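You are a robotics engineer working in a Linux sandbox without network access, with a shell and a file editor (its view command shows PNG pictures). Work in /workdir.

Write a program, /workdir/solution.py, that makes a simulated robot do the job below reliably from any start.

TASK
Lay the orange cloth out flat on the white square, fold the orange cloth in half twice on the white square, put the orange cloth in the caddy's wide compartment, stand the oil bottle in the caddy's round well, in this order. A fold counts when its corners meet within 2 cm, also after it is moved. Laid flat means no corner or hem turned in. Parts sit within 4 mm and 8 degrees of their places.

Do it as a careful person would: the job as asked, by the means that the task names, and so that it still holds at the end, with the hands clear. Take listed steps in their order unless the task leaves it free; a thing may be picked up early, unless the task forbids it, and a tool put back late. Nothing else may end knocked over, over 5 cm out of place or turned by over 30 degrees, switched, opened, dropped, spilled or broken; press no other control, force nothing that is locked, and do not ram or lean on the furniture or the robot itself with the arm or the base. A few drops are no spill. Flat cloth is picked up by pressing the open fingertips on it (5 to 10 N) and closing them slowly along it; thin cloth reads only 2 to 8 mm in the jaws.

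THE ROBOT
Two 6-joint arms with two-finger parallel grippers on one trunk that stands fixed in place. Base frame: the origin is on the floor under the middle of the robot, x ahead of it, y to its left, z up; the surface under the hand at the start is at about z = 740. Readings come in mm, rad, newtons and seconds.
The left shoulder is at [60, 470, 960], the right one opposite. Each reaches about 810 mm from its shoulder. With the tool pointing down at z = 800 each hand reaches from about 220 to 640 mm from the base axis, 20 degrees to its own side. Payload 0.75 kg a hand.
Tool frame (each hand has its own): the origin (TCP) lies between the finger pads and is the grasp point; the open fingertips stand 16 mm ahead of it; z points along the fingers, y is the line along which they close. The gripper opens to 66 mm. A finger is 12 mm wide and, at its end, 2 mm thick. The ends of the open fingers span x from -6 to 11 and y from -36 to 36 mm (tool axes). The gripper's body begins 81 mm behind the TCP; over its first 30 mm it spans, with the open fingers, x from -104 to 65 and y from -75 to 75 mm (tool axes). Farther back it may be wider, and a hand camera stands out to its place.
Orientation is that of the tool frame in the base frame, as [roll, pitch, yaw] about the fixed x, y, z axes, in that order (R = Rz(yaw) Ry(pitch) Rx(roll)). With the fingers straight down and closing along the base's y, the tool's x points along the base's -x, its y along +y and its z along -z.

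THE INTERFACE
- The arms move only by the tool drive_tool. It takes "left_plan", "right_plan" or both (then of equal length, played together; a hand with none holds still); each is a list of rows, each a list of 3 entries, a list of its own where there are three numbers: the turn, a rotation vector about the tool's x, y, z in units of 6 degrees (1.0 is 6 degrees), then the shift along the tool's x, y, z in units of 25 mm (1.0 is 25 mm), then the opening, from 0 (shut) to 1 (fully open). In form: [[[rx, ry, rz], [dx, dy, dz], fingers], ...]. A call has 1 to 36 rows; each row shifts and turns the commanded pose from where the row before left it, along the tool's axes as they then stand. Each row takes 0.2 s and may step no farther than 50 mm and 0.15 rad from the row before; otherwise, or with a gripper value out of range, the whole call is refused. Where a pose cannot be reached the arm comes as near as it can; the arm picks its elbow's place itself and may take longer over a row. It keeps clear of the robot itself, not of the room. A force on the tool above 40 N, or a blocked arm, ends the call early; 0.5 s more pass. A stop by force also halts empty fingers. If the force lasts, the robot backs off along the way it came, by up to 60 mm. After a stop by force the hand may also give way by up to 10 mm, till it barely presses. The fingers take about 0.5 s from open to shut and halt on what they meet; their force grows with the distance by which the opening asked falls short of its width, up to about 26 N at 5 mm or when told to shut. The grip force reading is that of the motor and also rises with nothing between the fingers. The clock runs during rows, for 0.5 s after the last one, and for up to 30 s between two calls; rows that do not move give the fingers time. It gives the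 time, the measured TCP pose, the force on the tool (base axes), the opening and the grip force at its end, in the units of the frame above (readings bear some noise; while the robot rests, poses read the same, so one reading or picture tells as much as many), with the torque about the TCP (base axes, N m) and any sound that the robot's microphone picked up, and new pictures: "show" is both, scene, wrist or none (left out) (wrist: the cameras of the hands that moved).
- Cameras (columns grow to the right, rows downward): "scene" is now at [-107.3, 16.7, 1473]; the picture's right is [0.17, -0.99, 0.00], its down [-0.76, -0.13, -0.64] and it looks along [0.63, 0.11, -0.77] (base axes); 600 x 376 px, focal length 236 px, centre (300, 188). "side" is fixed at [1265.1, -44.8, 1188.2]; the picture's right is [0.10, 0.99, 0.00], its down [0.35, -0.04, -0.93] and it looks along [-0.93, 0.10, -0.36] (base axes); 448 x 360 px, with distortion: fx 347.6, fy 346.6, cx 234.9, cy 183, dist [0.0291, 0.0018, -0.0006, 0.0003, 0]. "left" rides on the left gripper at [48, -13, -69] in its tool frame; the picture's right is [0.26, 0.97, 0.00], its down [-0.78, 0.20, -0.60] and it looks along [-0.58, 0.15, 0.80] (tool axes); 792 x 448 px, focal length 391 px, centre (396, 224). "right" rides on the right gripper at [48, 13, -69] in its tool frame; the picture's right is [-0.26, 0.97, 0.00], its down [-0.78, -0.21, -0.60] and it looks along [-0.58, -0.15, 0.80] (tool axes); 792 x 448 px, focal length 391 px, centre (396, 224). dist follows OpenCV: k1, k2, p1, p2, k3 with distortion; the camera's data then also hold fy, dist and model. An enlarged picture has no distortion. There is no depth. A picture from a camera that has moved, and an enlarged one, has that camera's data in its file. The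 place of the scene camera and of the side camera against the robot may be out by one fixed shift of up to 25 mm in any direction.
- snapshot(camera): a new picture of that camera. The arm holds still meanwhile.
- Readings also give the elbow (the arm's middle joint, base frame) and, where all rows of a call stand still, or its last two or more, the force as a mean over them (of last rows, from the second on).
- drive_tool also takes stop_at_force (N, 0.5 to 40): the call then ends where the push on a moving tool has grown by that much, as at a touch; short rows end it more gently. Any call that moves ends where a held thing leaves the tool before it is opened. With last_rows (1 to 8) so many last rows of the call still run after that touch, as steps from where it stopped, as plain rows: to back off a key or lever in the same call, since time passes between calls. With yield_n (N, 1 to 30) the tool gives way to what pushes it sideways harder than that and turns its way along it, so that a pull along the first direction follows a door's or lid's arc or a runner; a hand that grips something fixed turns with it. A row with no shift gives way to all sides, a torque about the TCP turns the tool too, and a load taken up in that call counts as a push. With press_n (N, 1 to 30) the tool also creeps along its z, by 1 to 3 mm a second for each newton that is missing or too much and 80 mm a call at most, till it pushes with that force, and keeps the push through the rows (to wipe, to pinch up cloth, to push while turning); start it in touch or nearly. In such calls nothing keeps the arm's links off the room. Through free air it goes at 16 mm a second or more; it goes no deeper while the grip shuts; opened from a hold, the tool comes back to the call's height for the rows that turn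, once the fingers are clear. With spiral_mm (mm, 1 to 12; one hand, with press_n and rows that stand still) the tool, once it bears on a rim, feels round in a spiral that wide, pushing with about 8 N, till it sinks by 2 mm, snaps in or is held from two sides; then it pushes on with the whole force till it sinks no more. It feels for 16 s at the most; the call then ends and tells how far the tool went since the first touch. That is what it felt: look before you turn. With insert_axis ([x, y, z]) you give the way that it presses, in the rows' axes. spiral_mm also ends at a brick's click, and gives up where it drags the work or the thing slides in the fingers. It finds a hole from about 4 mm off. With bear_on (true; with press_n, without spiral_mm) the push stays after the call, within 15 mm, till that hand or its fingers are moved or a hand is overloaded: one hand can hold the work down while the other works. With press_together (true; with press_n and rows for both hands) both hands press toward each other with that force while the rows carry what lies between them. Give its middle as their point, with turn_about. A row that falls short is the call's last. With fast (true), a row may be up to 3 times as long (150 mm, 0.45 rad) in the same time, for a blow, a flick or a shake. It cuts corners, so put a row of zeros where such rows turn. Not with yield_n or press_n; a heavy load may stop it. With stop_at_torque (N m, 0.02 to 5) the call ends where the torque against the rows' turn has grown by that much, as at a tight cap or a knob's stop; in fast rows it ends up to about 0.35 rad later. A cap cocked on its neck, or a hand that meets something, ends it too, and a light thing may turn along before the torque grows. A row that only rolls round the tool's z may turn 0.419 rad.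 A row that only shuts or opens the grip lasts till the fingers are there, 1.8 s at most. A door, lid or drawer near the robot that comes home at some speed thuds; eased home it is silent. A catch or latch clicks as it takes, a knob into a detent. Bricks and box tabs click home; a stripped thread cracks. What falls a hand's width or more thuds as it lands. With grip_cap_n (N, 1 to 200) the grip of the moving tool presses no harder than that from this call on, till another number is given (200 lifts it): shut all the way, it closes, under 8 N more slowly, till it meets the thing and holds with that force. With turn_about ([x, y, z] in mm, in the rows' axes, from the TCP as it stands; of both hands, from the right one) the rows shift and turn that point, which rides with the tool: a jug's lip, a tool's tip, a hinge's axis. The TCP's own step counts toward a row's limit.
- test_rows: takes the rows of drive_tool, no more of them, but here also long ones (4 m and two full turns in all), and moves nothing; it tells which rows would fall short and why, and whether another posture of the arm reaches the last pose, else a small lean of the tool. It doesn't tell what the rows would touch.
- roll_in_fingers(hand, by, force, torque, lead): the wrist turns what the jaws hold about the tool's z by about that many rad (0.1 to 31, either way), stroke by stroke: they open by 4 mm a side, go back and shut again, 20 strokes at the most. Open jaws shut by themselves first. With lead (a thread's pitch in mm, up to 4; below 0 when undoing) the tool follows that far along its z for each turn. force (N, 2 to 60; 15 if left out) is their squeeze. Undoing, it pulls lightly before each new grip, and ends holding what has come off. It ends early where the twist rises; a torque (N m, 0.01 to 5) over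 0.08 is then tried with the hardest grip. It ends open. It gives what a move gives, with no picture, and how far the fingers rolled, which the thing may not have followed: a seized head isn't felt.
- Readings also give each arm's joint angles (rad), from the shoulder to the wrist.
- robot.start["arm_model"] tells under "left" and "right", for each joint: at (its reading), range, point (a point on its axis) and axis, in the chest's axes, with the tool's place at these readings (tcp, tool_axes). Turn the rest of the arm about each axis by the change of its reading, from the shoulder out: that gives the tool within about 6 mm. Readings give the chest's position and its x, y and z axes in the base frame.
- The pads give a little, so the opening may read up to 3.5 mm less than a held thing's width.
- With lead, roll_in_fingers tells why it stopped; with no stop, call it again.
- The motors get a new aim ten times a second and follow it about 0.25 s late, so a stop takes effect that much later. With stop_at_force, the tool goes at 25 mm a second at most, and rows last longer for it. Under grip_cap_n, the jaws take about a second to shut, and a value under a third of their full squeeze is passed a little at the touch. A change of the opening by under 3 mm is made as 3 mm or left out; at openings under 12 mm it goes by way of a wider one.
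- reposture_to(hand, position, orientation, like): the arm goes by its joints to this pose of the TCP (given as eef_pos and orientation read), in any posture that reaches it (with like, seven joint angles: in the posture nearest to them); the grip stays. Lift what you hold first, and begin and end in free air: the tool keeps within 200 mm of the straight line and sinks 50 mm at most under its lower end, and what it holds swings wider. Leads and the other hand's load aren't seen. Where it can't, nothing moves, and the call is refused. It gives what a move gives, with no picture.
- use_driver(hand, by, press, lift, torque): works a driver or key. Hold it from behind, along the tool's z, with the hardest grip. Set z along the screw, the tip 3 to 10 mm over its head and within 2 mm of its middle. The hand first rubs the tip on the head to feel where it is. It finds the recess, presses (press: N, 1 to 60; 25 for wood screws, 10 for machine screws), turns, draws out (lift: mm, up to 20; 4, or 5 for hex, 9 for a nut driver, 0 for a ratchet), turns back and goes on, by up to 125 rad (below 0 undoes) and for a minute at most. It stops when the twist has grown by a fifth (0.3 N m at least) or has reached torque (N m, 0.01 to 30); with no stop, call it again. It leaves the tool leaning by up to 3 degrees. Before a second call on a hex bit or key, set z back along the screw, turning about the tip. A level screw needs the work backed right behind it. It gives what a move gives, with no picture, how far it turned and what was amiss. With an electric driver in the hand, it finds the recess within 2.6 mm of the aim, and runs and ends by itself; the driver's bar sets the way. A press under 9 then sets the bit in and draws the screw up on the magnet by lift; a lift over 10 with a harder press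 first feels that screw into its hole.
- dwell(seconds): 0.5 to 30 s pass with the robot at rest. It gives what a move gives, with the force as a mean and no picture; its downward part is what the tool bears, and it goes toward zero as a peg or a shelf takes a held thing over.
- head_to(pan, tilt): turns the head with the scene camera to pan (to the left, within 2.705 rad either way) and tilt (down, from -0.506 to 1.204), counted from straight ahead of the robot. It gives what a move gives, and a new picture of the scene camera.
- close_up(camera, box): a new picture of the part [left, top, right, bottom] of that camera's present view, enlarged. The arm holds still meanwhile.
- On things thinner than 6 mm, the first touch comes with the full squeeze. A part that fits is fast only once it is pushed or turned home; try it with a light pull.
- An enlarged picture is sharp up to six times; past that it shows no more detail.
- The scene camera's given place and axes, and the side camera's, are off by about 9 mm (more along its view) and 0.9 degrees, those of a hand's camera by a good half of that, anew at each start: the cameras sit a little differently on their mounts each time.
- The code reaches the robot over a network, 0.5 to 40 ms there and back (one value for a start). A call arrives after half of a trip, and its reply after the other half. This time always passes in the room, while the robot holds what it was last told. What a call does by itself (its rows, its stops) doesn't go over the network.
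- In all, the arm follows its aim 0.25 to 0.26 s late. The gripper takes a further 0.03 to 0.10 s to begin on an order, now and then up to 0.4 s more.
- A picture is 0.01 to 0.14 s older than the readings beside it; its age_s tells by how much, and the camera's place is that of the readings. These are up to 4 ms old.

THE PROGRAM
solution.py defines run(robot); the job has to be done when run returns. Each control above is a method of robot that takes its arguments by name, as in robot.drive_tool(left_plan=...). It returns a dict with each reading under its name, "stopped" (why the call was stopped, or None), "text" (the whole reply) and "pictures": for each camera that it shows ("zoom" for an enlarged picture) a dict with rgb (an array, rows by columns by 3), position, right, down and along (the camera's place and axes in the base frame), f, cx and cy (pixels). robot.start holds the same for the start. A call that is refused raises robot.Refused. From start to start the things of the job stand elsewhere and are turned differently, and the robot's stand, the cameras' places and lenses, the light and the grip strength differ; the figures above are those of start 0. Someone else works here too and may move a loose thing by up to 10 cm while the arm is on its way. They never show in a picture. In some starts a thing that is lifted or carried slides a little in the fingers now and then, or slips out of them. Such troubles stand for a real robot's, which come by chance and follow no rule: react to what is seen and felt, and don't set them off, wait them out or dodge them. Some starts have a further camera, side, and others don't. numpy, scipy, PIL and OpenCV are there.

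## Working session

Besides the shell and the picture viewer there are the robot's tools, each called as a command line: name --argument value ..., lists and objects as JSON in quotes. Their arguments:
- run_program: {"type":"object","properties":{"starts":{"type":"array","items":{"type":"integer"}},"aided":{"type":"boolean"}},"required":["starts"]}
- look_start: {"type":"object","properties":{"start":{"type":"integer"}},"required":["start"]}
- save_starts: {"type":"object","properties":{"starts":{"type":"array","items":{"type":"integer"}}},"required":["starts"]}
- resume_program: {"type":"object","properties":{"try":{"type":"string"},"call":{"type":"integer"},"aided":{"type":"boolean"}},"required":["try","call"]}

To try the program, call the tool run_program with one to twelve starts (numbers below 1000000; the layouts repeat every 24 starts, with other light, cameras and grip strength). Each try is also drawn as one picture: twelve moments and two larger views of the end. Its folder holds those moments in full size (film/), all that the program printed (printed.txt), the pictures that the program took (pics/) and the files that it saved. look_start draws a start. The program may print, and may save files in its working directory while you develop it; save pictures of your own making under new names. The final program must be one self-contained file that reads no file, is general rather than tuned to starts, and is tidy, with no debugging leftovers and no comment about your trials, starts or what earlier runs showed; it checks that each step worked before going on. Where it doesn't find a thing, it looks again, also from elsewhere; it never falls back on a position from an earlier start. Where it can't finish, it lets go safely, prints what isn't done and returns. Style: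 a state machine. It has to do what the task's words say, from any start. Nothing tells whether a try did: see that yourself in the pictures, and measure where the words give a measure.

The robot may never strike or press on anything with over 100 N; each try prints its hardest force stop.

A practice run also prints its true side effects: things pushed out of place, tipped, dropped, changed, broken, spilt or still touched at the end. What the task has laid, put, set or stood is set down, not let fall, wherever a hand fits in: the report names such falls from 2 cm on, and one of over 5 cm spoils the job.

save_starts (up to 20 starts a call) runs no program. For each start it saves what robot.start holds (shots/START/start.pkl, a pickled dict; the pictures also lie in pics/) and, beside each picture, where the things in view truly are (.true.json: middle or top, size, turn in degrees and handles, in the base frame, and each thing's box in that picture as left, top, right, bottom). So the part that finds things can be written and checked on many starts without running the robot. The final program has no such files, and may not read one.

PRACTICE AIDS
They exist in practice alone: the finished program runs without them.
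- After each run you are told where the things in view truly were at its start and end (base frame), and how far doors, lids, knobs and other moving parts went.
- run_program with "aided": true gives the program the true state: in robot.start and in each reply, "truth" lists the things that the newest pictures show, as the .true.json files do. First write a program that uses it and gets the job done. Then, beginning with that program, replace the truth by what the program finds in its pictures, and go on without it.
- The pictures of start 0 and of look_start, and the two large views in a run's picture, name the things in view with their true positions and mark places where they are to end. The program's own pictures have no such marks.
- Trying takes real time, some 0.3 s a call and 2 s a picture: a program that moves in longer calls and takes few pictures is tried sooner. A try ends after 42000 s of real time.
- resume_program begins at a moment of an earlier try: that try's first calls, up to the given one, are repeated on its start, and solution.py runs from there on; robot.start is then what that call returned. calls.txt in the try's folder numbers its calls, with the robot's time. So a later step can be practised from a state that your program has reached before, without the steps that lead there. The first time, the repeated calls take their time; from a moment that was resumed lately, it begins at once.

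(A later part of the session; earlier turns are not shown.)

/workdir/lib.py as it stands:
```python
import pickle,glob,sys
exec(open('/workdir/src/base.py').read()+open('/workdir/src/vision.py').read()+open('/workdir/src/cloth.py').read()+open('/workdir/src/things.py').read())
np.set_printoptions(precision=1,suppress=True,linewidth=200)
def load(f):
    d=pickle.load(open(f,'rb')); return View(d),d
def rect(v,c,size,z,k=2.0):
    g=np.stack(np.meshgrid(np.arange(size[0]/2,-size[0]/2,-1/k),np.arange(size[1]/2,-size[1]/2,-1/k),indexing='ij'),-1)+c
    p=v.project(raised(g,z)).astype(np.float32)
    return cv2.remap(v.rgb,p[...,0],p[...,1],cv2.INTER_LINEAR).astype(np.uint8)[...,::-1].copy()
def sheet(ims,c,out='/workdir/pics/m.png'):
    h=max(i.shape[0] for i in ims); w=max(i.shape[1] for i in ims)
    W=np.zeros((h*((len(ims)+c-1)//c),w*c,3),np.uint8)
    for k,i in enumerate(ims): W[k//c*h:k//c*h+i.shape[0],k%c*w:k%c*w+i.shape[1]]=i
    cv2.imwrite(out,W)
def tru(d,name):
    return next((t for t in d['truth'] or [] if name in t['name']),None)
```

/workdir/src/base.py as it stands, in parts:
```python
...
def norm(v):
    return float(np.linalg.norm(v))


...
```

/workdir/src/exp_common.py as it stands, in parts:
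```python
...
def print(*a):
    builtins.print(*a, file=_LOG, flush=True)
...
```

```bash
cd /workdir && cat src/cloth.py src/exp_common.py src/e4.py src/r28.py src/r40.py src/main.py && cat seq.sh && ./seq.sh 057
```

```text
# ---------------------------------------------------------------- the cloth's outline

def fitted_line(points):
    direction, point = cv2.fitLine(points.astype(np.float32), cv2.DIST_HUBER, 2, 0.01, 0.01).reshape(2, 2).astype(float)
    return point, direction


def crossing(first, second, least=0.5):
    """Where two lines (point, direction) cross, or None if they are nearly parallel."""
    (p, a), (q, b) = first, second
    return p + a * cross2(q - p, b) / cross2(a, b) if abs(cross2(a, b)) > least else None


class Outline:
    """The cloth's silhouette on the table, counter-clockwise in steps of 2 mm, with its tips."""

    STEP = 2.0

    def __init__(self, points):
        if np.sum(cross2(points, np.roll(points, -1, 0))) < 0:
            points = points[::-1]
        closed = np.vstack([points, points[:1]])
        run = np.concatenate([[0], np.cumsum(np.linalg.norm(np.diff(closed, axis=0), axis=1))])
        marks = np.arange(0, run[-1], self.STEP)
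        self.points = np.column_stack([np.interp(marks, run, closed[:, k]) for k in (0, 1)])
        self.contour = self.points.astype(np.float32)
        moments = cv2.moments(self.contour)
        self.area = moments["m00"]
        self.middle = np.array([moments["m10"], moments["m01"]]) / max(self.area, 1.0)
        self.tips = self.find_tips()

    def depth(self, point):
        """How far inside the outline a point lies."""
        return cv2.pointPolygonTest(self.contour, (float(point[0]), float(point[1])), True)

    def edge_from(self, index, way):
        """A point on the edge that leaves this place, the edge's direction and how far it runs straight."""
        ahead = self.points[(index + way * np.arange(min(170, len(self.points) // 2))) % len(self.points)]
        run = 10
        while run < len(ahead) - 1:
            chord = unit(ahead[run + 1] - ahead[2])
            if np.abs(cross2(ahead[2:run + 1] - ahead[2], chord)).max() > 2.5 + 0.02 * run:
                break
            run += 1
        part = ahead[3:int(np.clip(0.7 * run, 10, 25))]
        direction = np.linalg.svd(part - part.mean(0))[2][0]
        return part.mean(0), direction * np.sign(direction @ (part[-1] - part[0])), run * self.STEP

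    def find_tips(self):
        if len(self.points) < 60:
            return []
        before, after = self.points - np.roll(self.points, 8, 0), np.roll(self.points, -8, 0) - self.points
        bend = np.arctan2(cross2(before, after), np.sum(before * after, 1))
        bend = ndimage.gaussian_filter1d(bend, 1.0, mode="wrap")
        tips = []
        for index in np.flatnonzero((bend == ndimage.maximum_filter1d(bend, 13, mode="wrap")) & (bend > 0.4)):
            (p, a, run_a), (q, b, run_b) = self.edge_from(index, 1), self.edge_from(index, -1)
            angle = np.arctan2(cross2(a, b), a @ b) % (2 * np.pi)
            place = self.points[index]
            if 0.3 < angle < 2.6:
                meeting = p + a * cross2(q - p, b) / cross2(a, b)
                place = place + (meeting - place) * min(1.0, 4.0 / (norm(meeting - place) + 1e-9))
                tips.append(Tip(place, turned(a, angle / 2), angle, (run_a, run_b), norm(meeting - self.points[index])))
        return tips

    def corner_near(self, place):
        """Where the edges beside a corner would meet if nothing were turned in."""
        index = int(np.argmin(np.linalg.norm(self.points - place, axis=1)))
        corner = crossing(*(fitted_line(self.points[(index + way * np.arange(15, 45)) % len(self.points)]) for way in (1, -1)))
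        return corner if corner is not None and norm(corner - place) < 25 else place

    def cut_at(self, corner, inward):
        """How deep a corner is cut off: by the gap to where it should be, and by how blunt it is."""
        near = self.points[np.linalg.norm(self.points - corner, axis=1) < 90] - corner
        if len(near) < 5:
            return 90.0, 90.0
        along, across = near @ inward, cross2(inward, near)
        return along.min(), np.ptp(across[along < along.min() + 7]) / 2 - 6

    def farthest(self, scores):
        """The tip at the point with the highest score, or a blunt stand-in for one."""
        place = self.points[np.argmax(scores)]
        near = [tip for tip in self.tips if norm(tip.place - place) < 14]
        return max(near, key=lambda tip: tip.cornerness) if near else Tip(place, unit(self.middle - place))


class Sheet:
    """An outline taken as four-sided. Corners run near right, far right, far left, near left."""

    def __init__(self, outline):
        points = outline.points
        box = cv2.boxPoints(cv2.minAreaRect(outline.contour))
        yaw = wrapped(bearing(box[1] - box[0]), np.pi / 2)
        scores = [points @ heading(yaw + (k - 1.5) * np.pi / 2) for k in range(4)]
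        self.tips = [outline.farthest(score) for score in scores]
        ends = [int(np.argmax(score)) for score in scores]
        lines, self.waviness = [], []
        for first, last in zip(ends, ends[1:] + ends[:1]):
            side = np.roll(points, -first, 0)[:max((last - first) % len(points), 6)]
            side = side[len(side) // 6:-(len(side) // 6)]
            lines.append(fitted_line(side))
            self.waviness.append(float(np.abs(cross2(side - lines[-1][0], lines[-1][1])).max()))
        frame = [crossing(line, before) for line, before in zip(lines, lines[-1:] + lines[:-1])]
        frame = np.array([points[end] if corner is None else corner for corner, end in zip(frame, ends)])
        self.fill = outline.area / max(cv2.contourArea(frame.astype(np.float32)), 1.0)
        self.corners = np.array([outline.corner_near(corner) for corner in frame])
        edges = np.roll(self.corners, -1, 0) - self.corners
        self.sides = np.linalg.norm(edges, axis=1)
        self.inward = [unit(unit(ahead) - unit(behind)) for ahead, behind in zip(edges, np.roll(edges, 1, 0))]
        self.skews = np.abs(np.sum(edges * np.roll(edges, 1, 0), 1)) / (self.sides * np.roll(self.sides, 1) + 1e-9)
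        self.gaps, bluntness = np.array([outline.cut_at(*pair) for pair in zip(self.corners, self.inward)]).T
        self.cuts = np.maximum(bluntness, self.gaps - 3.5)
        self.middle = self.corners.mean(0)
        self.yaw = bearing(edges[0] - edges[2] + turned(edges[1] - edges[3], -np.pi / 2))


class Tip:
    """A convex bend of the outline."""

    def __init__(self, place, inward, angle=2.4, runs=(0, 0), bluntness=10.0):
        self.place, self.inward, self.angle = place, inward, angle
        # Where a fold crosses a hem the outline is obtuse, so a sharper tip is likely one of the cloth's corners.
        self.cornerness = float(np.interp(np.degrees(angle), [20, 45, 80, 96, 110], [0.5, 0.75, 1.0, 1.0, 0.05])
                                * np.interp(min(runs), [20, 45], [0.6, 1.0])
                                * np.interp(bluntness * np.sin(angle / 2), [3, 10], [1.0, 0.5]))


def corner_odds(view, outline, tip):
    """The log odds that a tip of crumpled cloth is a corner: it is sharp, sticks out and lies too flat to cast a shadow.

    Tips on the far side are often just the crests of folds.
    """
    light = np.log(view.rgb[..., 0] + 6)
    beside = np.array([tip.place + run * turned(tip.inward, way * tip.angle / 2) + 3.5 * turned(tip.inward, way * (tip.angle + np.pi) / 2)
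                       for run in range(2, 26, 2) for way in (1, -1)])
    close, clear = (sample(light, view.project(raised(points, TABLE)))
                    for points in (beside, beside + 1.2 * (beside - tip.place - 10 * tip.inward)))
    shadow = np.clip(np.median(clear) - np.percentile(close, 20), 0.0, 0.6)
    prominence = norm(tip.place - outline.middle) / np.linalg.norm(outline.points - outline.middle, axis=1).max()
    return (1.75 * prominence + tip.inward @ [1.6, -1.0] - 5.7 * max(tip.angle - 1.66, 0.0)
            + 0.57 * outline.depth(tip.place) - 3.2 * shadow)


def orange_outline(view, square, z=TABLE + 1.5, left_limit=SQUARE / 2 + 28):
    """The largest orange patch on the table to the right of the caddy, or None."""
    rgb = cv2.GaussianBlur(view.rgb, (0, 0), 0.7)
    pixels = np.stack(np.indices(rgb.shape[:2])[::-1], -1)
    offset = view.on_plane(pixels, z) - square
    table = (offset[..., 0] > -TABLE_FRONT - 12) & (offset[..., 0] < 380) & (offset[..., 1] > -TABLE_RIGHT - 5) & (offset[..., 1] < left_limit)
    logs = np.log(rgb + 6)
    red, yellow, light = logs[..., 0] - logs[..., 1], logs[..., 0] - logs[..., 2], logs[..., 0]
    from_square = np.abs(offset).max(-1) - SQUARE / 2
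    bare = table & (from_square > 10) & view.clear_of_stand(pixels)
    if bare.sum() < 500:
        return None
    bare &= np.abs(yellow - np.percentile(yellow[bare], 35)) < 0.12
    red, yellow, light = (value - np.median(value[bare]) for value in (red, yellow, light))
    orange = np.maximum(red / 0.075, yellow / 0.26)
    core = table & (orange > 1.3) & (light > -0.3)
    if core.sum() < 100:
        return None
    shadow = np.interp(-light, [0.15, 0.5, 1.0], [0.0, 1.8, 4.0])
    level = np.median(orange[core])
    mask = table & (orange > np.where(from_square < -2, 0.12 * level - 0.3 + 0.5 * shadow, min(1.0, 0.38 * level) + shadow))
    mask = cv2.morphologyEx(mask.astype(np.uint8), cv2.MORPH_CLOSE, np.ones((3, 3)))
    labels, count = ndimage.label(cv2.morphologyEx(mask, cv2.MORPH_OPEN, np.ones((2, 2)), anchor=(0, 0)))
    if not count:
        return None
    patch = labels == 1 + np.argmax(np.bincount(labels[core], minlength=count + 1)[1:])
    patch = (ndimage.binary_dilation(patch, iterations=2) & (mask > 0)).astype(np.uint8)
    patch = cv2.morphologyEx(patch, cv2.MORPH_CLOSE, cv2.getStructuringElement(cv2.MORPH_ELLIPSE, (13, 13)))
    contour = max(cv2.findContours(patch, cv2.RETR_EXTERNAL, cv2.CHAIN_APPROX_NONE)[0], key=len)
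    points = view.on_plane(ndimage.gaussian_filter1d(contour[:, 0].astype(float), 1.0, axis=0, mode="wrap"), z)
    if len(points) < 60:
        return None
    outline = Outline(points)
    return outline if outline.area > 0.08 * CLOTH ** 2 else None

import time, pickle, builtins
_LOG = open('log.txt', 'w')
def print(*a):
    builtins.print(*a, file=_LOG, flush=True)
T0 = time.time()
np.set_printoptions(precision=1, suppress=True, linewidth=200)
def log(A, tag):
    s = f"{tag:10s} t={A.last['time_s']:.1f} real={time.time()-T0:.0f}"
    for h in HANDS:
        s += f" | {h[0]} aim{A.aim[h][0]} got{A.read(h)[0]} F{A.force(h)} w{A.width(h)}"
    print(s)
def truth(r, name='orange cloth'):
    for t in r.get('truth') or []:
        if t['name'] == name: return t
def proj(c, P):
    d = np.asarray(P, float) - c['position']
    return np.stack([c['cx'] + c['f'] * (d @ c['right']) / (d @ c['along']), c['cy'] + c['f'] * (d @ c['down']) / (d @ c['along'])], -1)
def zoom(robot, name, cam, P, r):
    uv = proj(cam, P); k = cam['f'] * r / ((np.asarray(P) - cam['position']) @ cam['along'])
    H, W = cam['rgb'].shape[:2]
    rep = robot.close_up(camera=name, box=[int(max(0, uv[0] - k)), int(max(0, uv[1] - k)), int(min(W, uv[0] + k)), int(min(H, uv[1] + k))])
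    t = truth(rep)
    if t: print('   cloth', t.get('own_corners'), t.get('lies_open'), t.get('top_z'), {k: v for k, v in t.items() if k not in ('own_corners','lies_open','top_z','name','corners')})
    return rep

import inspect
def chain(n=2):
    names = [f.function for f in inspect.stack(0)[2:9] if f.function not in ('move', 'play', 'rest', 'step', 'run', '<dictcomp>', 'wrapped_put')]
    return '<'.join(names[:n])
class Dev(Job):
    n = 0; tag = ''; t = None; dS = np.zeros(2)
    def __init__(self, robot):
        super().__init__(robot); A = self.arms; H = self.handler; play = A.play; put = H.put_down
        def logged(tracks, **k):
            ok = play(tracks, **k); who = chain()
            if not who.startswith(('park', 'shots', 'step_aside', 'let_go')) or not ok:
                print(f"  {who:24s}{'' if ok else ' CUT'} t={A.last['time_s']:.1f}" + ''.join(f" | {h[0]} {A.pose(h)[0]} lag{A.miss(h)} F{np.round(A.last[h + '_contact_force']).astype(int)} w{A.width(h)}" for h in tracks))
            return ok
        def wrapped_put(*a, **k):
            self.hang(); return put(*a, **k)
        pinch = H.pinch
        def logged_pinch(ps, **k):
            C = TC(self) if self.t else None
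            print('  PINCH', [(p.hand[0], p.middle.round().tolist(), 'yaw %.2f tilt %.2f askew %.2f op %d' % (p.yaw, p.tilt, p.askew, p.opening), C is not None and int(np.linalg.norm(C[:, :2] - (p.middle - p.line * (p.opening / 2 - 2)), axis=1).min())) for p in ps])
            return pinch(ps, **k)
        A.play, H.put_down, H.pinch = logged, wrapped_put, logged_pinch
    def hang(self):
        A = self.arms; hs = [h for h in HANDS if h in self.handler.held]
        if not hs: return
        P = np.mean([A.pose(h)[0] for h in hs], 0); z = P[2]
        v = self.eyes.scene(np.vstack([raised(rectangle(P, (240, 380)), TABLE), raised(rectangle(P, (60, 380)), z + 30)]))
        self.t = truth(self.robot.seen); self.keep('hang', v, None, self.t)
        if self.t: print('   hand->corners', {h: np.linalg.norm(TC(self) - A.pose(h)[0], axis=1).round().astype(int).tolist() for h in hs})
    def see_cloth(self):
        o = super().see_cloth(); self.t = truth(self.robot.seen)
        self.keep(self.tag, self.view, o, self.t)
        if o is not None and (o.area > .7 * 9e4 or self.tag.startswith('check')):
            s = Sheet(o); print('   sheet sides', s.sides, 'fill %.3f' % s.fill, 'gaps', s.gaps, 'cuts', s.cuts, 'wav', np.array(s.waviness), 'yaw %.2f' % s.yaw, 'mid', s.middle - self.square)
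        if self.t and self.tag.startswith('check'): self.spread()
        return o
    def spread(self):
        C = TC(self); print('   SPREAD', self.tag, sorted(int(norm(C[i] - C[j])) for i in range(4) for j in range(i)))
    def see_caddy(self):
        v = super().see_caddy(); self.keep('caddy_' + self.tag, v, None, truth(self.robot.seen))
        if self.well is not None: print('   well', self.well - self.square, 'yaw %.2f' % self.caddy_yaw, 'covered', len(covered_floor(v, self.well, self.caddy_yaw)))
        return v
    def watch_grip(self):
        ok = super().watch_grip(); v = self.eyes.wrist('left'); g = self.grip; foot = g.foot(*self.arms.pose('left')); b = truth(self.arms.last, 'oil bottle')
        print('   GRIP foot', foot, ok, 'changed', g.offset - g.first[0], 'swing %.2f' % (g.tilt - g.first[1]), 'well_error', g.well_error, b and {k: b[k] for k in b if k in ('top', 'middle', 'centre')}); self.keep('grip', v, None, None); return ok
    def check_stowed(self):
        s = super().check_stowed(); self.look_caddy(); return s
    def look_caddy(self):
        M = self.well - WELL_TO_COMPARTMENT * heading(self.caddy_yaw)
        v = self.eyes.scene(raised(rectangle(M, (280, 300)), 760)); self.t = truth(self.robot.seen); self.keep('stowed', v, None, self.t); self.spread()
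    def keep(self, tag, v, o, t):
        self.n += 1
        print('LOOK', self.n, tag, 'area %.2f' % (o.area / 9e4) if o else None, t and np.array(t['own_corners']).astype(int).tolist(), t and (t['lies_open'], t['top_z']), 'real %d' % (time.time() - T0))
        pickle.dump(dict(rgb=v.rgb.astype(np.uint8), position=v.position, right=v.axes[:, 0], down=v.axes[:, 1], along=v.axes[:, 2], f=v.f, cx=v.centre[0] + .5, cy=v.centre[1] + .5, square=self.square, truth=t, hands={h: (*self.arms.pose(h), self.arms.width(h)) for h in HANDS}, dS=self.dS, well=self.well, caddy_yaw=self.caddy_yaw), open(f'v{self.n:02d}_{tag}.pkl', 'wb'))
        im = np.ascontiguousarray(v.rgb.astype(np.uint8)[..., ::-1])
        if o:
            cv2.polylines(im, [v.project(raised(o.points, 741.5)).round().astype(np.int32)], True, (255, 0, 0), 1)
            for p in o.tips:
                u = v.project(raised(p.place, 741.5)).astype(int); cv2.putText(im, '%d/%.1f' % (np.degrees(p.angle), p.cornerness), tuple(u), 0, .4, (0, 90, 0), 1)
        if t:
            for k, c in enumerate(t['own_corners']):
                cv2.circle(im, tuple(v.project(np.array(c) + np.r_[self.dS, 0]).astype(int)), 3, (0, 0, 255), -1)
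        cv2.imwrite(f'a{self.n:02d}_{tag}.jpg', im)
    def zoom(self, tag, P, r):
        v = self.eyes.scene(raised(rectangle(P, r), TABLE)); self.keep(tag, v, None, self.t)
    def wrist_view(self, tag, hand):
        self.arms.rest([hand], show='wrist'); self.keep(tag, self.eyes.wrist(hand), None, self.t)

class Spy:
    def __init__(self, robot):
        self.r = robot; self.start = robot.start; self.Refused = robot.Refused; self.seen = robot.start; self.calls = 0
    def __getattr__(self, name):
        def call(**k):
            r = getattr(self.r, name)(**k); self.calls += 1
            if name == 'close_up' or r.get('pictures'): self.seen = r
            if r.get('stopped') or 'out of reach' in r['text']: print('  STOP', name, r.get('stopped'), [l for l in r['text'].split('\n') if 'out of reach' in l])
            for l in r['text'].split('\n'):
                if 'sound' in l or 'hear' in l or 'microphone' in l: print('  SOUND', l)
            return r
        return call

def begin(robot, cls=Dev):
    J = cls(Spy(robot)); A = J.arms; state = J.find_square
    while state == J.find_square: state = step(J, state)
    S = J.square; t = truth(robot.start, 'white square')
    J.dS = S - np.array(t['top'][:2]) if t else np.zeros(2); print('dS', J.dS)
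    print('STATE', dict(square=S.tolist(), dS=J.dS.tolist(), offsets={h: A.offsets[h].round(5).tolist() for h in HANDS}, mount={h: J.eyes.mount[h].round(5).tolist() for h in HANDS}, pos=J.eyes.whole.position.tolist(), axes=J.eyes.whole.axes.tolist()))
    J.var = int(round(robot.start['left_eef_pos'][0] * 10))
    return J

def TC(J): return np.array(J.t['own_corners']) + np.r_[J.dS, 0]
def step(J, state):
    J.tag = state.__name__; print('##', J.tag, J.arms.last['time_s'], 'call', J.robot.calls); return state()

def restore(robot, st, cls=Dev):
    J = cls(Spy(robot)); A = J.arms
    J.square, J.dS = np.array(st['square']), np.array(st['dS'])
    for h in HANDS:
        A.offsets[h] = np.array(st['offsets'][h]); J.eyes.mount[h] = np.array(st['mount'][h]); A.aims[h] = A.pose(h)
    J.eyes.whole = View(robot.snapshot(camera='scene')['pictures']['scene']).placed(np.array(st['pos']), np.array(st['axes']))
    J.var = 0
    return J
def rel(J, tag):
    if not J.t or not hasattr(J, 'ids'): return
    C = TC(J); print('REL', tag, {n: (C[k] - C[J.ids['Br']]).round().astype(int).tolist() for n, k in J.ids.items() if n != 'Br'}, 'max', int(max(norm(C[i] - C[j]) for i in range(4) for j in range(i))))
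class Exp(Dev):
    def fold_once(self):
        C = TC(self); r = np.argsort(C[:, 1])[:2]; l = np.argsort(C[:, 1])[2:]; r = r[np.argsort(C[r, 0])]; l = l[np.argsort(C[l, 0])]
        self.ids = dict(Br=r[0], Tr=r[1], Tl=l[1], Bl=l[0]); return super().fold_once()
    def spread(self):
        super().spread(); rel(self, self.tag)
    def fold_twice(self):
        self.tag = 'check_half'; return super().fold_twice()
    def check_quarter(self):
        s = super().check_quarter()
        if self.cloth is not None:
            sh = Sheet(self.cloth); self.zoom('quarter_z', sh.middle, (200, 230))
        return s
def run(robot):
    J = begin(robot, Exp); A = J.arms; state = J.survey if getattr(robot, "flat", False) else J.take_tip
    while state and (A.last['time_s'] < 400 or J.done[0]):
        state = step(J, state)
    print('END', state, A.last['time_s'], J.done)
class Exp2(Exp):
    def pat_corner(self):
        self.tag = 'check_fanned'; self.step_aside(); self.see_cloth(); self.zoom('fanned_z', Sheet(self.cloth).middle, (200, 230)); self.tag = 'pat'
        c = Sheet(self.cloth).corners[1]
        s = super().pat_corner()
        for tag, yaw, back, z, tilt in (('wside', 1.9, 45, 28, .5), ('wtop', 1.2, 25, 70, -.15)):
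            self.arms.move({'right': [(raised(c - (back + 20) * heading(yaw), TABLE + 110), attitude(yaw, tilt), FULL_OPEN), (raised(c - back * heading(yaw), TABLE + z),)]})
            self.wrist_view(tag, 'right')
        self.park(['right'])
        return s
def run(robot):
    J = begin(robot, Exp2); A = J.arms; state = J.survey if getattr(robot, "flat", False) else J.take_tip
    while state and (A.last['time_s'] < 380 or J.done[0]) and not J.done[2]:
        state = step(J, state)
    print('END', state, A.last['time_s'], J.done)


def run(robot):
    Job(robot).run()
#!/bin/sh
cd /workdir; for k in $(ls runs | grep ^$1 | sed "s/$1_start//" | sort -n); do echo -n "$k: "; grep '^##\|SPREAD\|^END\|STOP.*limit' runs/$1_start$k/log.txt | awk '/^##/{printf "%s@%d ", $2, $3} /SPREAD/{$1="";$2=""; gsub(/ /,""); printf "%s ", $0} /STOP/{printf "FORCE "} /^END/{printf "END"}' | sed 's/take_//g; s/find_square@[0-9]* //; s/survey@[0-9]* //g; s/_corners//g; s/lay_toward@[0-9]*/TOW/g; s/lay_away@[0-9]*/AWAY/g; s/tail@[0-9]*/t/g; s/check_//g'; echo; tail -n 2 runs/$1_start$k/printed.txt | cut -c1-200; done
24: tip@20 t drop_anchor@38 tip@40 t apex@74 TOW hem@105 hem@120 AWAY smooth@144 hem@163 AWAY smooth@185 fold_once@194 fold_twice@211 [7,8,289,293,294,298] pat_corner@223 [3,6,8,15,17,20] quarter@248 [4,5,7,13,16,17] spine@248 stow_cloth@258 stowed@267 [1,5,5,13,15,15] [1,5,5,13,15,15] END
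25: tip@19 t drop_anchor@38 tip@40 t hem@73 tip@73 t drop_anchor@96 tip@98 t apex@132 TOW smooth@154 smooth@172 hem@192 AWAY smooth@213 hem@231 AWAY smooth@256 fold_once@264 fold_twice@281 [7,14,303,304,310,311] pat_corner@293 [2,8,9,10,10,14] quarter@318 [3,7,8,9,10,11] spine@318 stow_cloth@328 stowed@337 [2,7,7,10,10,12] [2,7,7,10,10,12] END
26: tip@19 t apex@52 TOW hem@96 TOW smooth@121 tug@139 fold_once@149 fold_twice@165 [3,11,290,291,296,297] pat_corner@177 [5,12,13,16,18,19] quarter@202 [4,10,11,13,15,16] spine@202 stow_cloth@212 stowed@221 [4,8,11,12,12,16] [4,8,11,12,12,16] END
27: tip@20 t apex@55 TOW smooth@77 tug@95 fold_once@103 fold_twice@120 [6,9,309,310,315,316] pat_corner@131 [4,4,5,5,6,6] quarter@156 [4,4,4,6,6,6] spine@156 quarter@167 [4,4,6,6,6,7] spine@171 quarter@182 [4,4,6,6,8,8] spine@186 stow_cloth@196 stowed@204 [3,5,5,6,7,9] [3,5,5,6,7,9] END
28: tip@19 t drop_anchor@37 tip@39 t apex@73 TOW hem@115 TOW smooth@136 fold_once@145 fold_twice@162 [6,9,292,292,296,296] pat_corner@173 [4,5,7,13,14,14] quarter@199 [4,6,6,9,14,14] spine@199 quarter@210 [4,5,6,9,13,13] spine@214 quarter@225 [4,5,5,9,12,13] spine@229 stow_cloth@239 stowed@247 [4,6,10,11,13,13] [4,6,10,11,13,13] END
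32: tip@19 t drop_anchor@40 tip@42 tip@56 t drop_anchor@75 tip@77 t apex@110 TOW smooth@147 tug@165 tug@174 fold_once@183 fold_twice@198 [11,14,285,286,296,297] pat_corner@210 [1,3,4,9,10,10] quarter@234 [1,3,4,9,10,11] spine@234 stow_cloth@244 stowed@253 [2,4,4,9,10,11] [2,4,4,9,10,11] END
33: tip@18 t apex@53 TOW tip@99 t drop_anchor@118 tip@120 t apex@153 TOW tip@195 t drop_anchor@213 tip@215 tip@234 t apex@268 TOW hem@303 TOW smooth@324 hem@342 AWAY tip@371 END
34: tip@18 t drop_anchor@37 tip@39 t apex@72 TOW hem@95 TOW smooth@116 smooth@134 hem@147 TOW smooth@161 smooth@179 hem@192 TOW smooth@212 hem@230 AWAY smooth@250 tug@268 hem@278 AWAY smooth@298 tug@307 fold_once@317 fold_twice@334 [4,5,293,297,298,302] pat_corner@346 [3,3,13,15,16,17] quarter@371 [3,3,12,14,15,17] spine@371 stow_cloth@381 stowed@390 [3,11,13,14,15,17] [3,11,13,14,15,17] END
36: tip@18 t apex@53 TOW hem@75 TOW smooth@101 hem@119 AWAY smooth@139 tug@149 fold_once@159 fold_twice@176 [3,9,292,293,294,295] pat_corner@188 [7,7,8,9,10,11] quarter@213 [2,8,10,12,13,13] spine@213 quarter@225 [2,10,10,12,13,14] spine@229 quarter@240 [2,10,11,12,13,14] spine@244 quarter@256 [2,10,10,11,13,14] spine@260 quarter@271 [2,10,10,11,13,14] spine@275 quarter@287 [2,10,10,11,14,15] spine@290 stow_cloth@300 stowed@309 [3,6,9,10,11,12] [3,6,9,10,11,12] END
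37: tip@19 t drop_anchor@37 tip@39 t apex@72 TOW smooth@100 smooth@118 hem@130 AWAY smooth@150 fold_once@159 fold_twice@177 [6,9,291,292,294,295] pat_corner@188 [6,6,8,8,11,14] quarter@213 [5,6,8,9,10,14] spine@213 stow_cloth@224 stowed@232 [4,6,7,8,9,9] [4,6,7,8,9,9] END
45: tip@19 tip@33 tip@49 t drop_anchor@67 tip@69 t drop_anchor@86 tip@88 t apex@122 TOW hem@153 TOW smooth@180 hem@198 AWAY smooth@217 hem@226 hem@243 AWAY smooth@264 hem@282 AWAY smooth@306 tug@314 fold_once@323 fold_twice@341 [14,22,281,285,291,295] pat_corner@353 [15,18,21,23,24,32] quarter@378 [13,19,21,23,25,31] spine@378 quarter@389 [13,19,22,24,25,31] spine@393 quarter@405 [13,20,22,25,25,32] spine@408 quarter@420 [14,19,22,25,25,32] spine@423 stow_cloth@433 stowed@441 [15,16,16,18,22,26] [15,16,16,18,22,26] END
47: tip@19 tip@34 t apex@68 TOW smooth@94 hem@112 AWAY smooth@133 tug@142 fold_once@151 fold_twice@168 [5,17,309,313,318,322] pat_corner@180 [4,5,7,8,10,11] quarter@205 [4,5,7,7,10,11] spine@205 stow_cloth@214 stowed@223 [4,6,16,19,20,23] [4,6,16,19,20,23] END
```

```bash
cd /workdir && cat an56.py && python3 an56.py 057 | cut -c1-230; ls runs/013_start0 runs/013_start0/pics | head -30
```

```text
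# an56.py RUNS: why a spread cloth was laid again
from lib import *
import re
for run in sys.argv[1:]:
  for D in sorted(glob.glob(f'runs/{run}_start*/')):
    L=open(D+'log.txt').read().split('\n'); sh=None; n=0
    for l in L:
        m=re.match(r'LOOK \d+ survey area ([\d.]+) (\[\[.*\]\]) \(([\d.]+)',l)
        if m: area=float(m.group(1)); C=np.array(eval(m.group(2))); op=float(m.group(3)); sh=None
        if 'sheet sides' in l: sh=l
        if l.startswith('## lay_'): n+=1
        if l.startswith(('## take_hem','## fold_once')) and sh and area>.9:
            g=lambda k: np.array(re.search(k+r' \[(.*?)\]',sh).group(1).split(),float)
            r=np.argsort(C[:,1])[:2]; q=np.argsort(C[:,1])[2:]; r=r[np.argsort(C[r,0])]; q=q[np.argsort(C[q,0])]; ids=[r[0],r[1],q[1],q[0]]
            print(D[5:8],D[14:-1],n,'FOLD' if 'fold' in l else 'hem ','a%.2f/%.2f'%(area,op),'cuts',g('cuts').round().astype(int).tolist(),'z',(C[ids,2]-741).tolist(),'sides',g('sides').round().astype(int).tolist(),'wav%d'%g('wav').max(),'mid',g('mid').round().astype(int).tolist())
            sh=None
057 24 2 hem  a1.00/0.97 cuts [8, 1, 0, 4] z [9, 7, 10, 6] sides [302, 286, 311, 289] wav3 mid [10, -12]
057 24 3 FOLD a1.01/0.99 cuts [3, 10, 2, 2] z [0, 0, 0, 0] sides [317, 288, 319, 294] wav3 mid [21, -19]
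057 25 1 hem  a1.00/0.97 cuts [4, 12, 1, 13] z [5, 0, 3, 0] sides [297, 302, 279, 309] wav6 mid [-35, 5]
057 25 2 hem  a1.01/0.98 cuts [6, 4, 1, 2] z [6, 0, 11, 0] sides [285, 309, 291, 310] wav4 mid [-6, 2]
057 25 3 FOLD a1.01/0.97 cuts [3, 8, 0, 2] z [1, 0, 10, 0] sides [293, 303, 285, 312] wav6 mid [-7, -7]
057 26 2 FOLD a1.04/0.99 cuts [3, 0, 4, 2] z [5, 9, 0, 0] sides [314, 296, 309, 292] wav3 mid [-22, -16]
057 27 1 FOLD a1.02/0.99 cuts [0, 4, 2, 2] z [3, 0, 0, 0] sides [292, 308, 290, 314] wav2 mid [-22, -4]
057 28 2 FOLD a1.01/0.99 cuts [3, -1, 3, 3] z [0, 11, 0, 1] sides [311, 287, 311, 294] wav1 mid [-4, -11]
057 32 1 FOLD a1.02/0.97 cuts [5, 1, 7, 1] z [5, 11, 0, 0] sides [316, 292, 310, 292] wav3 mid [24, -7]
057 33 4 hem  a1.01/0.98 cuts [1, 3, 4, 8] z [0, 12, 0, 9] sides [314, 284, 308, 294] wav3 mid [-93, -10]
057 34 1 hem  a0.92/0.90 cuts [9, 2, 2, 3] z [8, 0, 0, 4] sides [263, 296, 320, 271] wav13 mid [-119, -22]
057 34 2 hem  a1.01/0.98 cuts [5, 7, 3, 15] z [8, 12, 0, 15] sides [306, 290, 317, 291] wav2 mid [-114, -16]
057 34 3 hem  a1.01/0.97 cuts [5, 1, 3, 13] z [7, 11, 0, 15] sides [313, 288, 301, 291] wav4 mid [-112, -17]
057 34 4 hem  a1.02/0.97 cuts [4, 4, 4, 5] z [6, 0, 0, 9] sides [314, 285, 316, 297] wav5 mid [-115, -4]
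057 34 5 hem  a1.03/1.00 cuts [4, 4, 2, 9] z [7, 0, 0, 14] sides [316, 293, 313, 292] wav2 mid [-18, -12]
057 34 6 FOLD a1.03/1.00 cuts [2, 2, 6, 2] z [4, 0, 0, 6] sides [312, 294, 319, 295] wav2 mid [-18, -11]
057 36 2 hem  a1.01/0.98 cuts [7, 2, 1, 7] z [10, 8, 0, 12] sides [315, 286, 304, 293] wav2 mid [-132, 0]
057 36 3 FOLD a1.03/1.00 cuts [2, 2, 2, 2] z [0, 0, 0, 7] sides [313, 295, 315, 292] wav2 mid [-24, -7]
057 37 1 hem  a1.01/0.98 cuts [10, 1, 3, 4] z [13, 12, 0, 0] sides [319, 285, 309, 296] wav3 mid [-86, -6]
057 37 2 FOLD a1.01/0.98 cuts [2, -1, 0, 4] z [0, 6, 7, 0] sides [314, 285, 306, 292] wav2 mid [-16, -8]
057 45 2 hem  a0.98/0.95 cuts [1, 2, 4, 5] z [0, 0, 0, 12] sides [299, 281, 303, 289] wav2 mid [34, 5]
057 45 3 hem  a0.97/0.95 cuts [1, 2, 2, 3] z [0, 8, 0, 7] sides [313, 283, 303, 291] wav4 mid [42, -1]
057 45 3 hem  a0.97/0.96 cuts [2, 2, 2, 8] z [0, 8, 0, 10] sides [309, 285, 301, 282] wav3 mid [43, -2]
057 45 4 hem  a0.97/0.94 cuts [3, 2, 1, 2] z [0, 7, 0, 0] sides [315, 281, 299, 285] wav4 mid [38, -2]
057 45 5 FOLD a1.01/0.98 cuts [2, 1, 0, 2] z [0, 9, 11, 9] sides [311, 290, 308, 297] wav3 mid [22, -8]
057 47 1 hem  a0.98/0.94 cuts [6, 0, 1, 3] z [14, 2, 4, 0] sides [270, 304, 302, 303] wav6 mid [-126, -3]
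057 47 2 FOLD a1.02/0.98 cuts [1, 3, -1, 0] z [0, 0, 15, 0] sides [289, 312, 297, 310] wav2 mid [-23, -17]
runs/013_start0:
calls.txt
film.png
joints.pkl
log.txt
printed.txt
solution.pyls: cannot access 'runs/013_start0/pics': No such file or directory
```

```bash
cd /workdir && cat > an62.py <<'EOF'
# an62.py: were things moved by someone else? uniform shifts of all corners between looks; well positions
from lib import *
import re
for D in sorted(glob.glob('runs/0[3-5]*_start*/')):
    try: L=open(D+'log.txt').read().split('\n')
    except: continue
    prev=None; wells=[]; out=[]; st=''
    for l in L:
        if l.startswith('##'): st=l.split()[1]
        m=re.match(r'LOOK \d+ (\w+) (?:area [\d.]+|None) (\[\[.*\]\])',l)
        if m:
            C=np.array(eval(m.group(2)))
            if prev is not None and pst in('take_tip',) and m.group(1)!='hang':
                d=C-prev
                if np.linalg.norm(d.mean(0)[:2])>15 and d[:,:2].std(0).max()<12: out.append((pst,m.group(1),d.mean(0).round().tolist()))
            prev=C; pst=m.group(1)
        m=re.match(r'\s+well \[(.*?)\]',l)
        if m: wells.append(np.array(m.group(1).split(),float))
    if wells and np.abs(np.array(wells)-[101.5,330]).max()>12: out.append(('well',np.array(wells).round().tolist()[:6]))
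    if out: print(D,out)
EOF
python3 an62.py; cat src/job_bottle.py
```

```text
runs/033_start44/ [('take_tip', 'take_tip', [0.0, -21.0, 0.0])]
runs/044_start35/ [('well', [[102.0, 343.0], [102.0, 343.0], [102.0, 343.0], [102.0, 342.0]])]
runs/044_start45/ [('take_tip', 'take_tip', [12.0, -12.0, -2.0])]
runs/050_start45/ [('take_tip', 'take_tip', [12.0, -12.0, -1.0])]
runs/057_start45/ [('take_tip', 'take_tip', [12.0, -11.0, 0.0])]
runs/058_start44/ [('take_tip', 'take_tip', [5.0, -19.0, 2.0])]
runs/058_start45/ [('take_tip', 'take_tip', [12.0, -13.0, 0.0])]

    # ------------------------------------------------------------ states that stand the bottle in the well

    def see_bottle(self):
        """The bottle's foot, wherever it stands upright; or None."""
        for view in self.caddy_views():
            for floor, around, reach in ((TABLE, self.square + [40, 480], 220), (CADDY_TOP, self.well, 110)):
                place = find_bottle(view, around, reach, floor)
                if place is not None:
                    return raised(place, floor)
        return None

    def take_bottle(self):
        foot = self.see_bottle() if self.spend("bottle", 8) else None
        if foot is None:
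            return None
        yaw = radial("left", self.well)
        stance = level_attitude("left", raised(self.well + 12 * heading(yaw), 870), yaw)
        tilt = max(0.18, stance[1] if stance else 0.6)
        well = find_well(self.look_down("left", self.well, 38, CADDY_TOP + 78, tilt), self.well, 25)
        if well is None:
            return self.take_bottle
        view = self.look_down("left", foot[:2], 12, foot[2] + BOTTLE_HEIGHT + 34, tilt)
        place = find_bottle(view, foot[:2], 40, foot[2], False)
        if place is None:
            return self.take_bottle
        outward = raised(heading(radial("left", place)), 0.0)
        grip = raised(place, foot[2] + 60) + 2 * outward
        self.arms.move({"left": [(grip + 45 * UP - 8 * outward,), (grip,), (None, None, 46.0), (None, None, 0.0), (None,)]},
                       speed=120)
        self.arms.rest(["left"], show="wrist")
        self.grip = BottleGrip(raised(place, foot[2]), tilt, well - self.well, self.eyes.wrist("left"), self.arms.pose("left"))
        self.spent["insertion"] = 0
        return self.carry_bottle if self.holds_bottle() else self.leave_bottle

    def holds_bottle(self):
        return abs(self.arms.width("left") - BOTTLE + 2) < 4

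    def move_bottle(self, feet, speed):
        """Takes the held bottle's foot through (place, lean) pairs. True if it is still in the jaws."""
        path = [self.grip.pose(foot, lean) for foot, lean in feet]
        return self.arms.move({"left": path}, speed=speed, through_slips=False) and self.holds_bottle()

    def watch_grip(self):
        """Allows for a bottle that has moved in the jaws. False if it isn't recognised there."""
        self.arms.rest(["left"], show="wrist")
        return self.grip.follow(self.eyes.wrist("left"), self.arms.pose("left"))

    def beside_caddy(self, foot):
        """The place on the table from which the way to the well is shortest."""
        local = turned(foot[:2] - self.well, -self.caddy_yaw)
        return self.well + turned([-10.0, (1 if local[1] > -60 else -1) * (COMPARTMENT[1] / 2 + 55)], self.caddy_yaw)

    def carry_bottle(self):
        """Low round the caddy to the side of the well, then up and over it."""
        foot = self.grip.foot(*self.arms.pose("left"))
        low, side = max(foot[2], TABLE) + 14, self.beside_caddy(foot)
        if abs(turned(foot[:2] - self.well, -self.caddy_yaw)[1]) < COMPARTMENT[1] / 2 + 25:
            side = foot[:2]
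        if not (self.move_bottle([(raised(foot, low), 0.0), (raised(side, low), 0.0)], 55) and self.watch_grip()):
            return self.leave_bottle
        before = self.well
        self.see_caddy()
        if norm(self.well - before) < 2.5:
            self.well = before
        over = raised(self.well + self.grip.well_error, CADDY_TOP + 18)
        for place in (raised(side, over[2]), over):
            if not self.move_bottle([(place, 0.0)], 55):
                return self.leave_bottle
            self.watch_grip()
        return self.insert_bottle

    def insert_bottle(self):
        """The leaning bottle dips its edge into the well, which centres it; then it is righted and lowered."""
        rim = raised(self.well + self.grip.well_error, CADDY_TOP)
        outward = raised(heading(radial("left", rim)), 0.0)

        def dipped(lean, depth, beyond):
            return rim + beyond * outward + (BOTTLE / 2 * np.sin(lean) - depth) * UP, lean

        if not self.move_bottle([dipped(0.3, -6.0, 3.0)], 60):
            return self.leave_bottle
        rim = rim - np.clip(self.arms.miss("left"), -3, 3)
        self.move_bottle([dipped(0.3, 5.0, 2.0), dipped(0.3, 7.0, -1.0)], 20)
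        self.move_bottle([dipped(lean, depth, -2.0) for lean, depth in ((0.24, 7.5), (0.18, 8.0), (0.12, 9.0), (0.06, 10.0))]
                         + [dipped(0.0, 11.0, 0.0), dipped(0.0, 18.0, 0.0)], 20)
        if self.arms.miss("left")[2] < 6:
            self.move_bottle([dipped(0.0, CADDY_TOP - CADDY_FLOOR + 1.0, 0.0)], 35)
        if not self.holds_bottle() or self.grip.foot(*self.arms.pose("left"))[2] < CADDY_TOP - 12:
            return self.leave_bottle
        self.move_bottle([dipped(0.0, -18.0, 0.0)], 60)
        self.watch_grip()
        if self.spend("insertion", 2):
            self.grip.well_error = self.grip.well_error + turned([2.5, 0.0], 2.4 * self.spent["insertion"])
            return self.insert_bottle
        side = self.beside_caddy(rim)
        self.move_bottle([dipped(0.0, -25.0, 0.0), (raised(side, CADDY_TOP + 25), 0.0)], 55)
        return self.leave_bottle

    def leave_bottle(self):
        """Sets down what is still held where it is, opens the hand and lifts it clear."""
        arms = self.arms
        if arms.width("left") > 15 and self.grip.foot(*arms.pose("left"))[2] > CADDY_FLOOR + 4:
            self.watch_grip()
            foot = self.grip.foot(*arms.pose("left"))
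            if foot[2] > CADDY_TOP - 12 or norm(foot[:2] - self.well) > WELL:
                self.move_bottle([(foot, 0.0)], 40)
            arms.move({"left": [self.grip.pose(raised(foot, TABLE - 3), 0.0)]}, speed=25, stop_at_force=12)
        tip, axes = arms.pose("left")
        arms.move({"left": [(tip, axes), (None, None, 48.0), (None, None, FULL_OPEN), (None,)]})
        self.grip = None
        arms.move({"left": [(tip - 45 * axes[:, 2],), (raised(tip - 45 * axes[:, 2], tip[2] + 110),)]}, speed=120)
        return self.check_bottle

    def check_bottle(self):
        """The cap has to stand over the well, at the height of a bottle on the well's floor."""
        self.step_aside()
        view = self.eyes.scene(raised(rectangle(self.well + [50, 0], (330, 300)), CADDY_TOP))
        self.done[3] = find_bottle(view, self.well, 12, CADDY_FLOOR, False) is not None
        return None if self.done[3] else self.take_bottle
```

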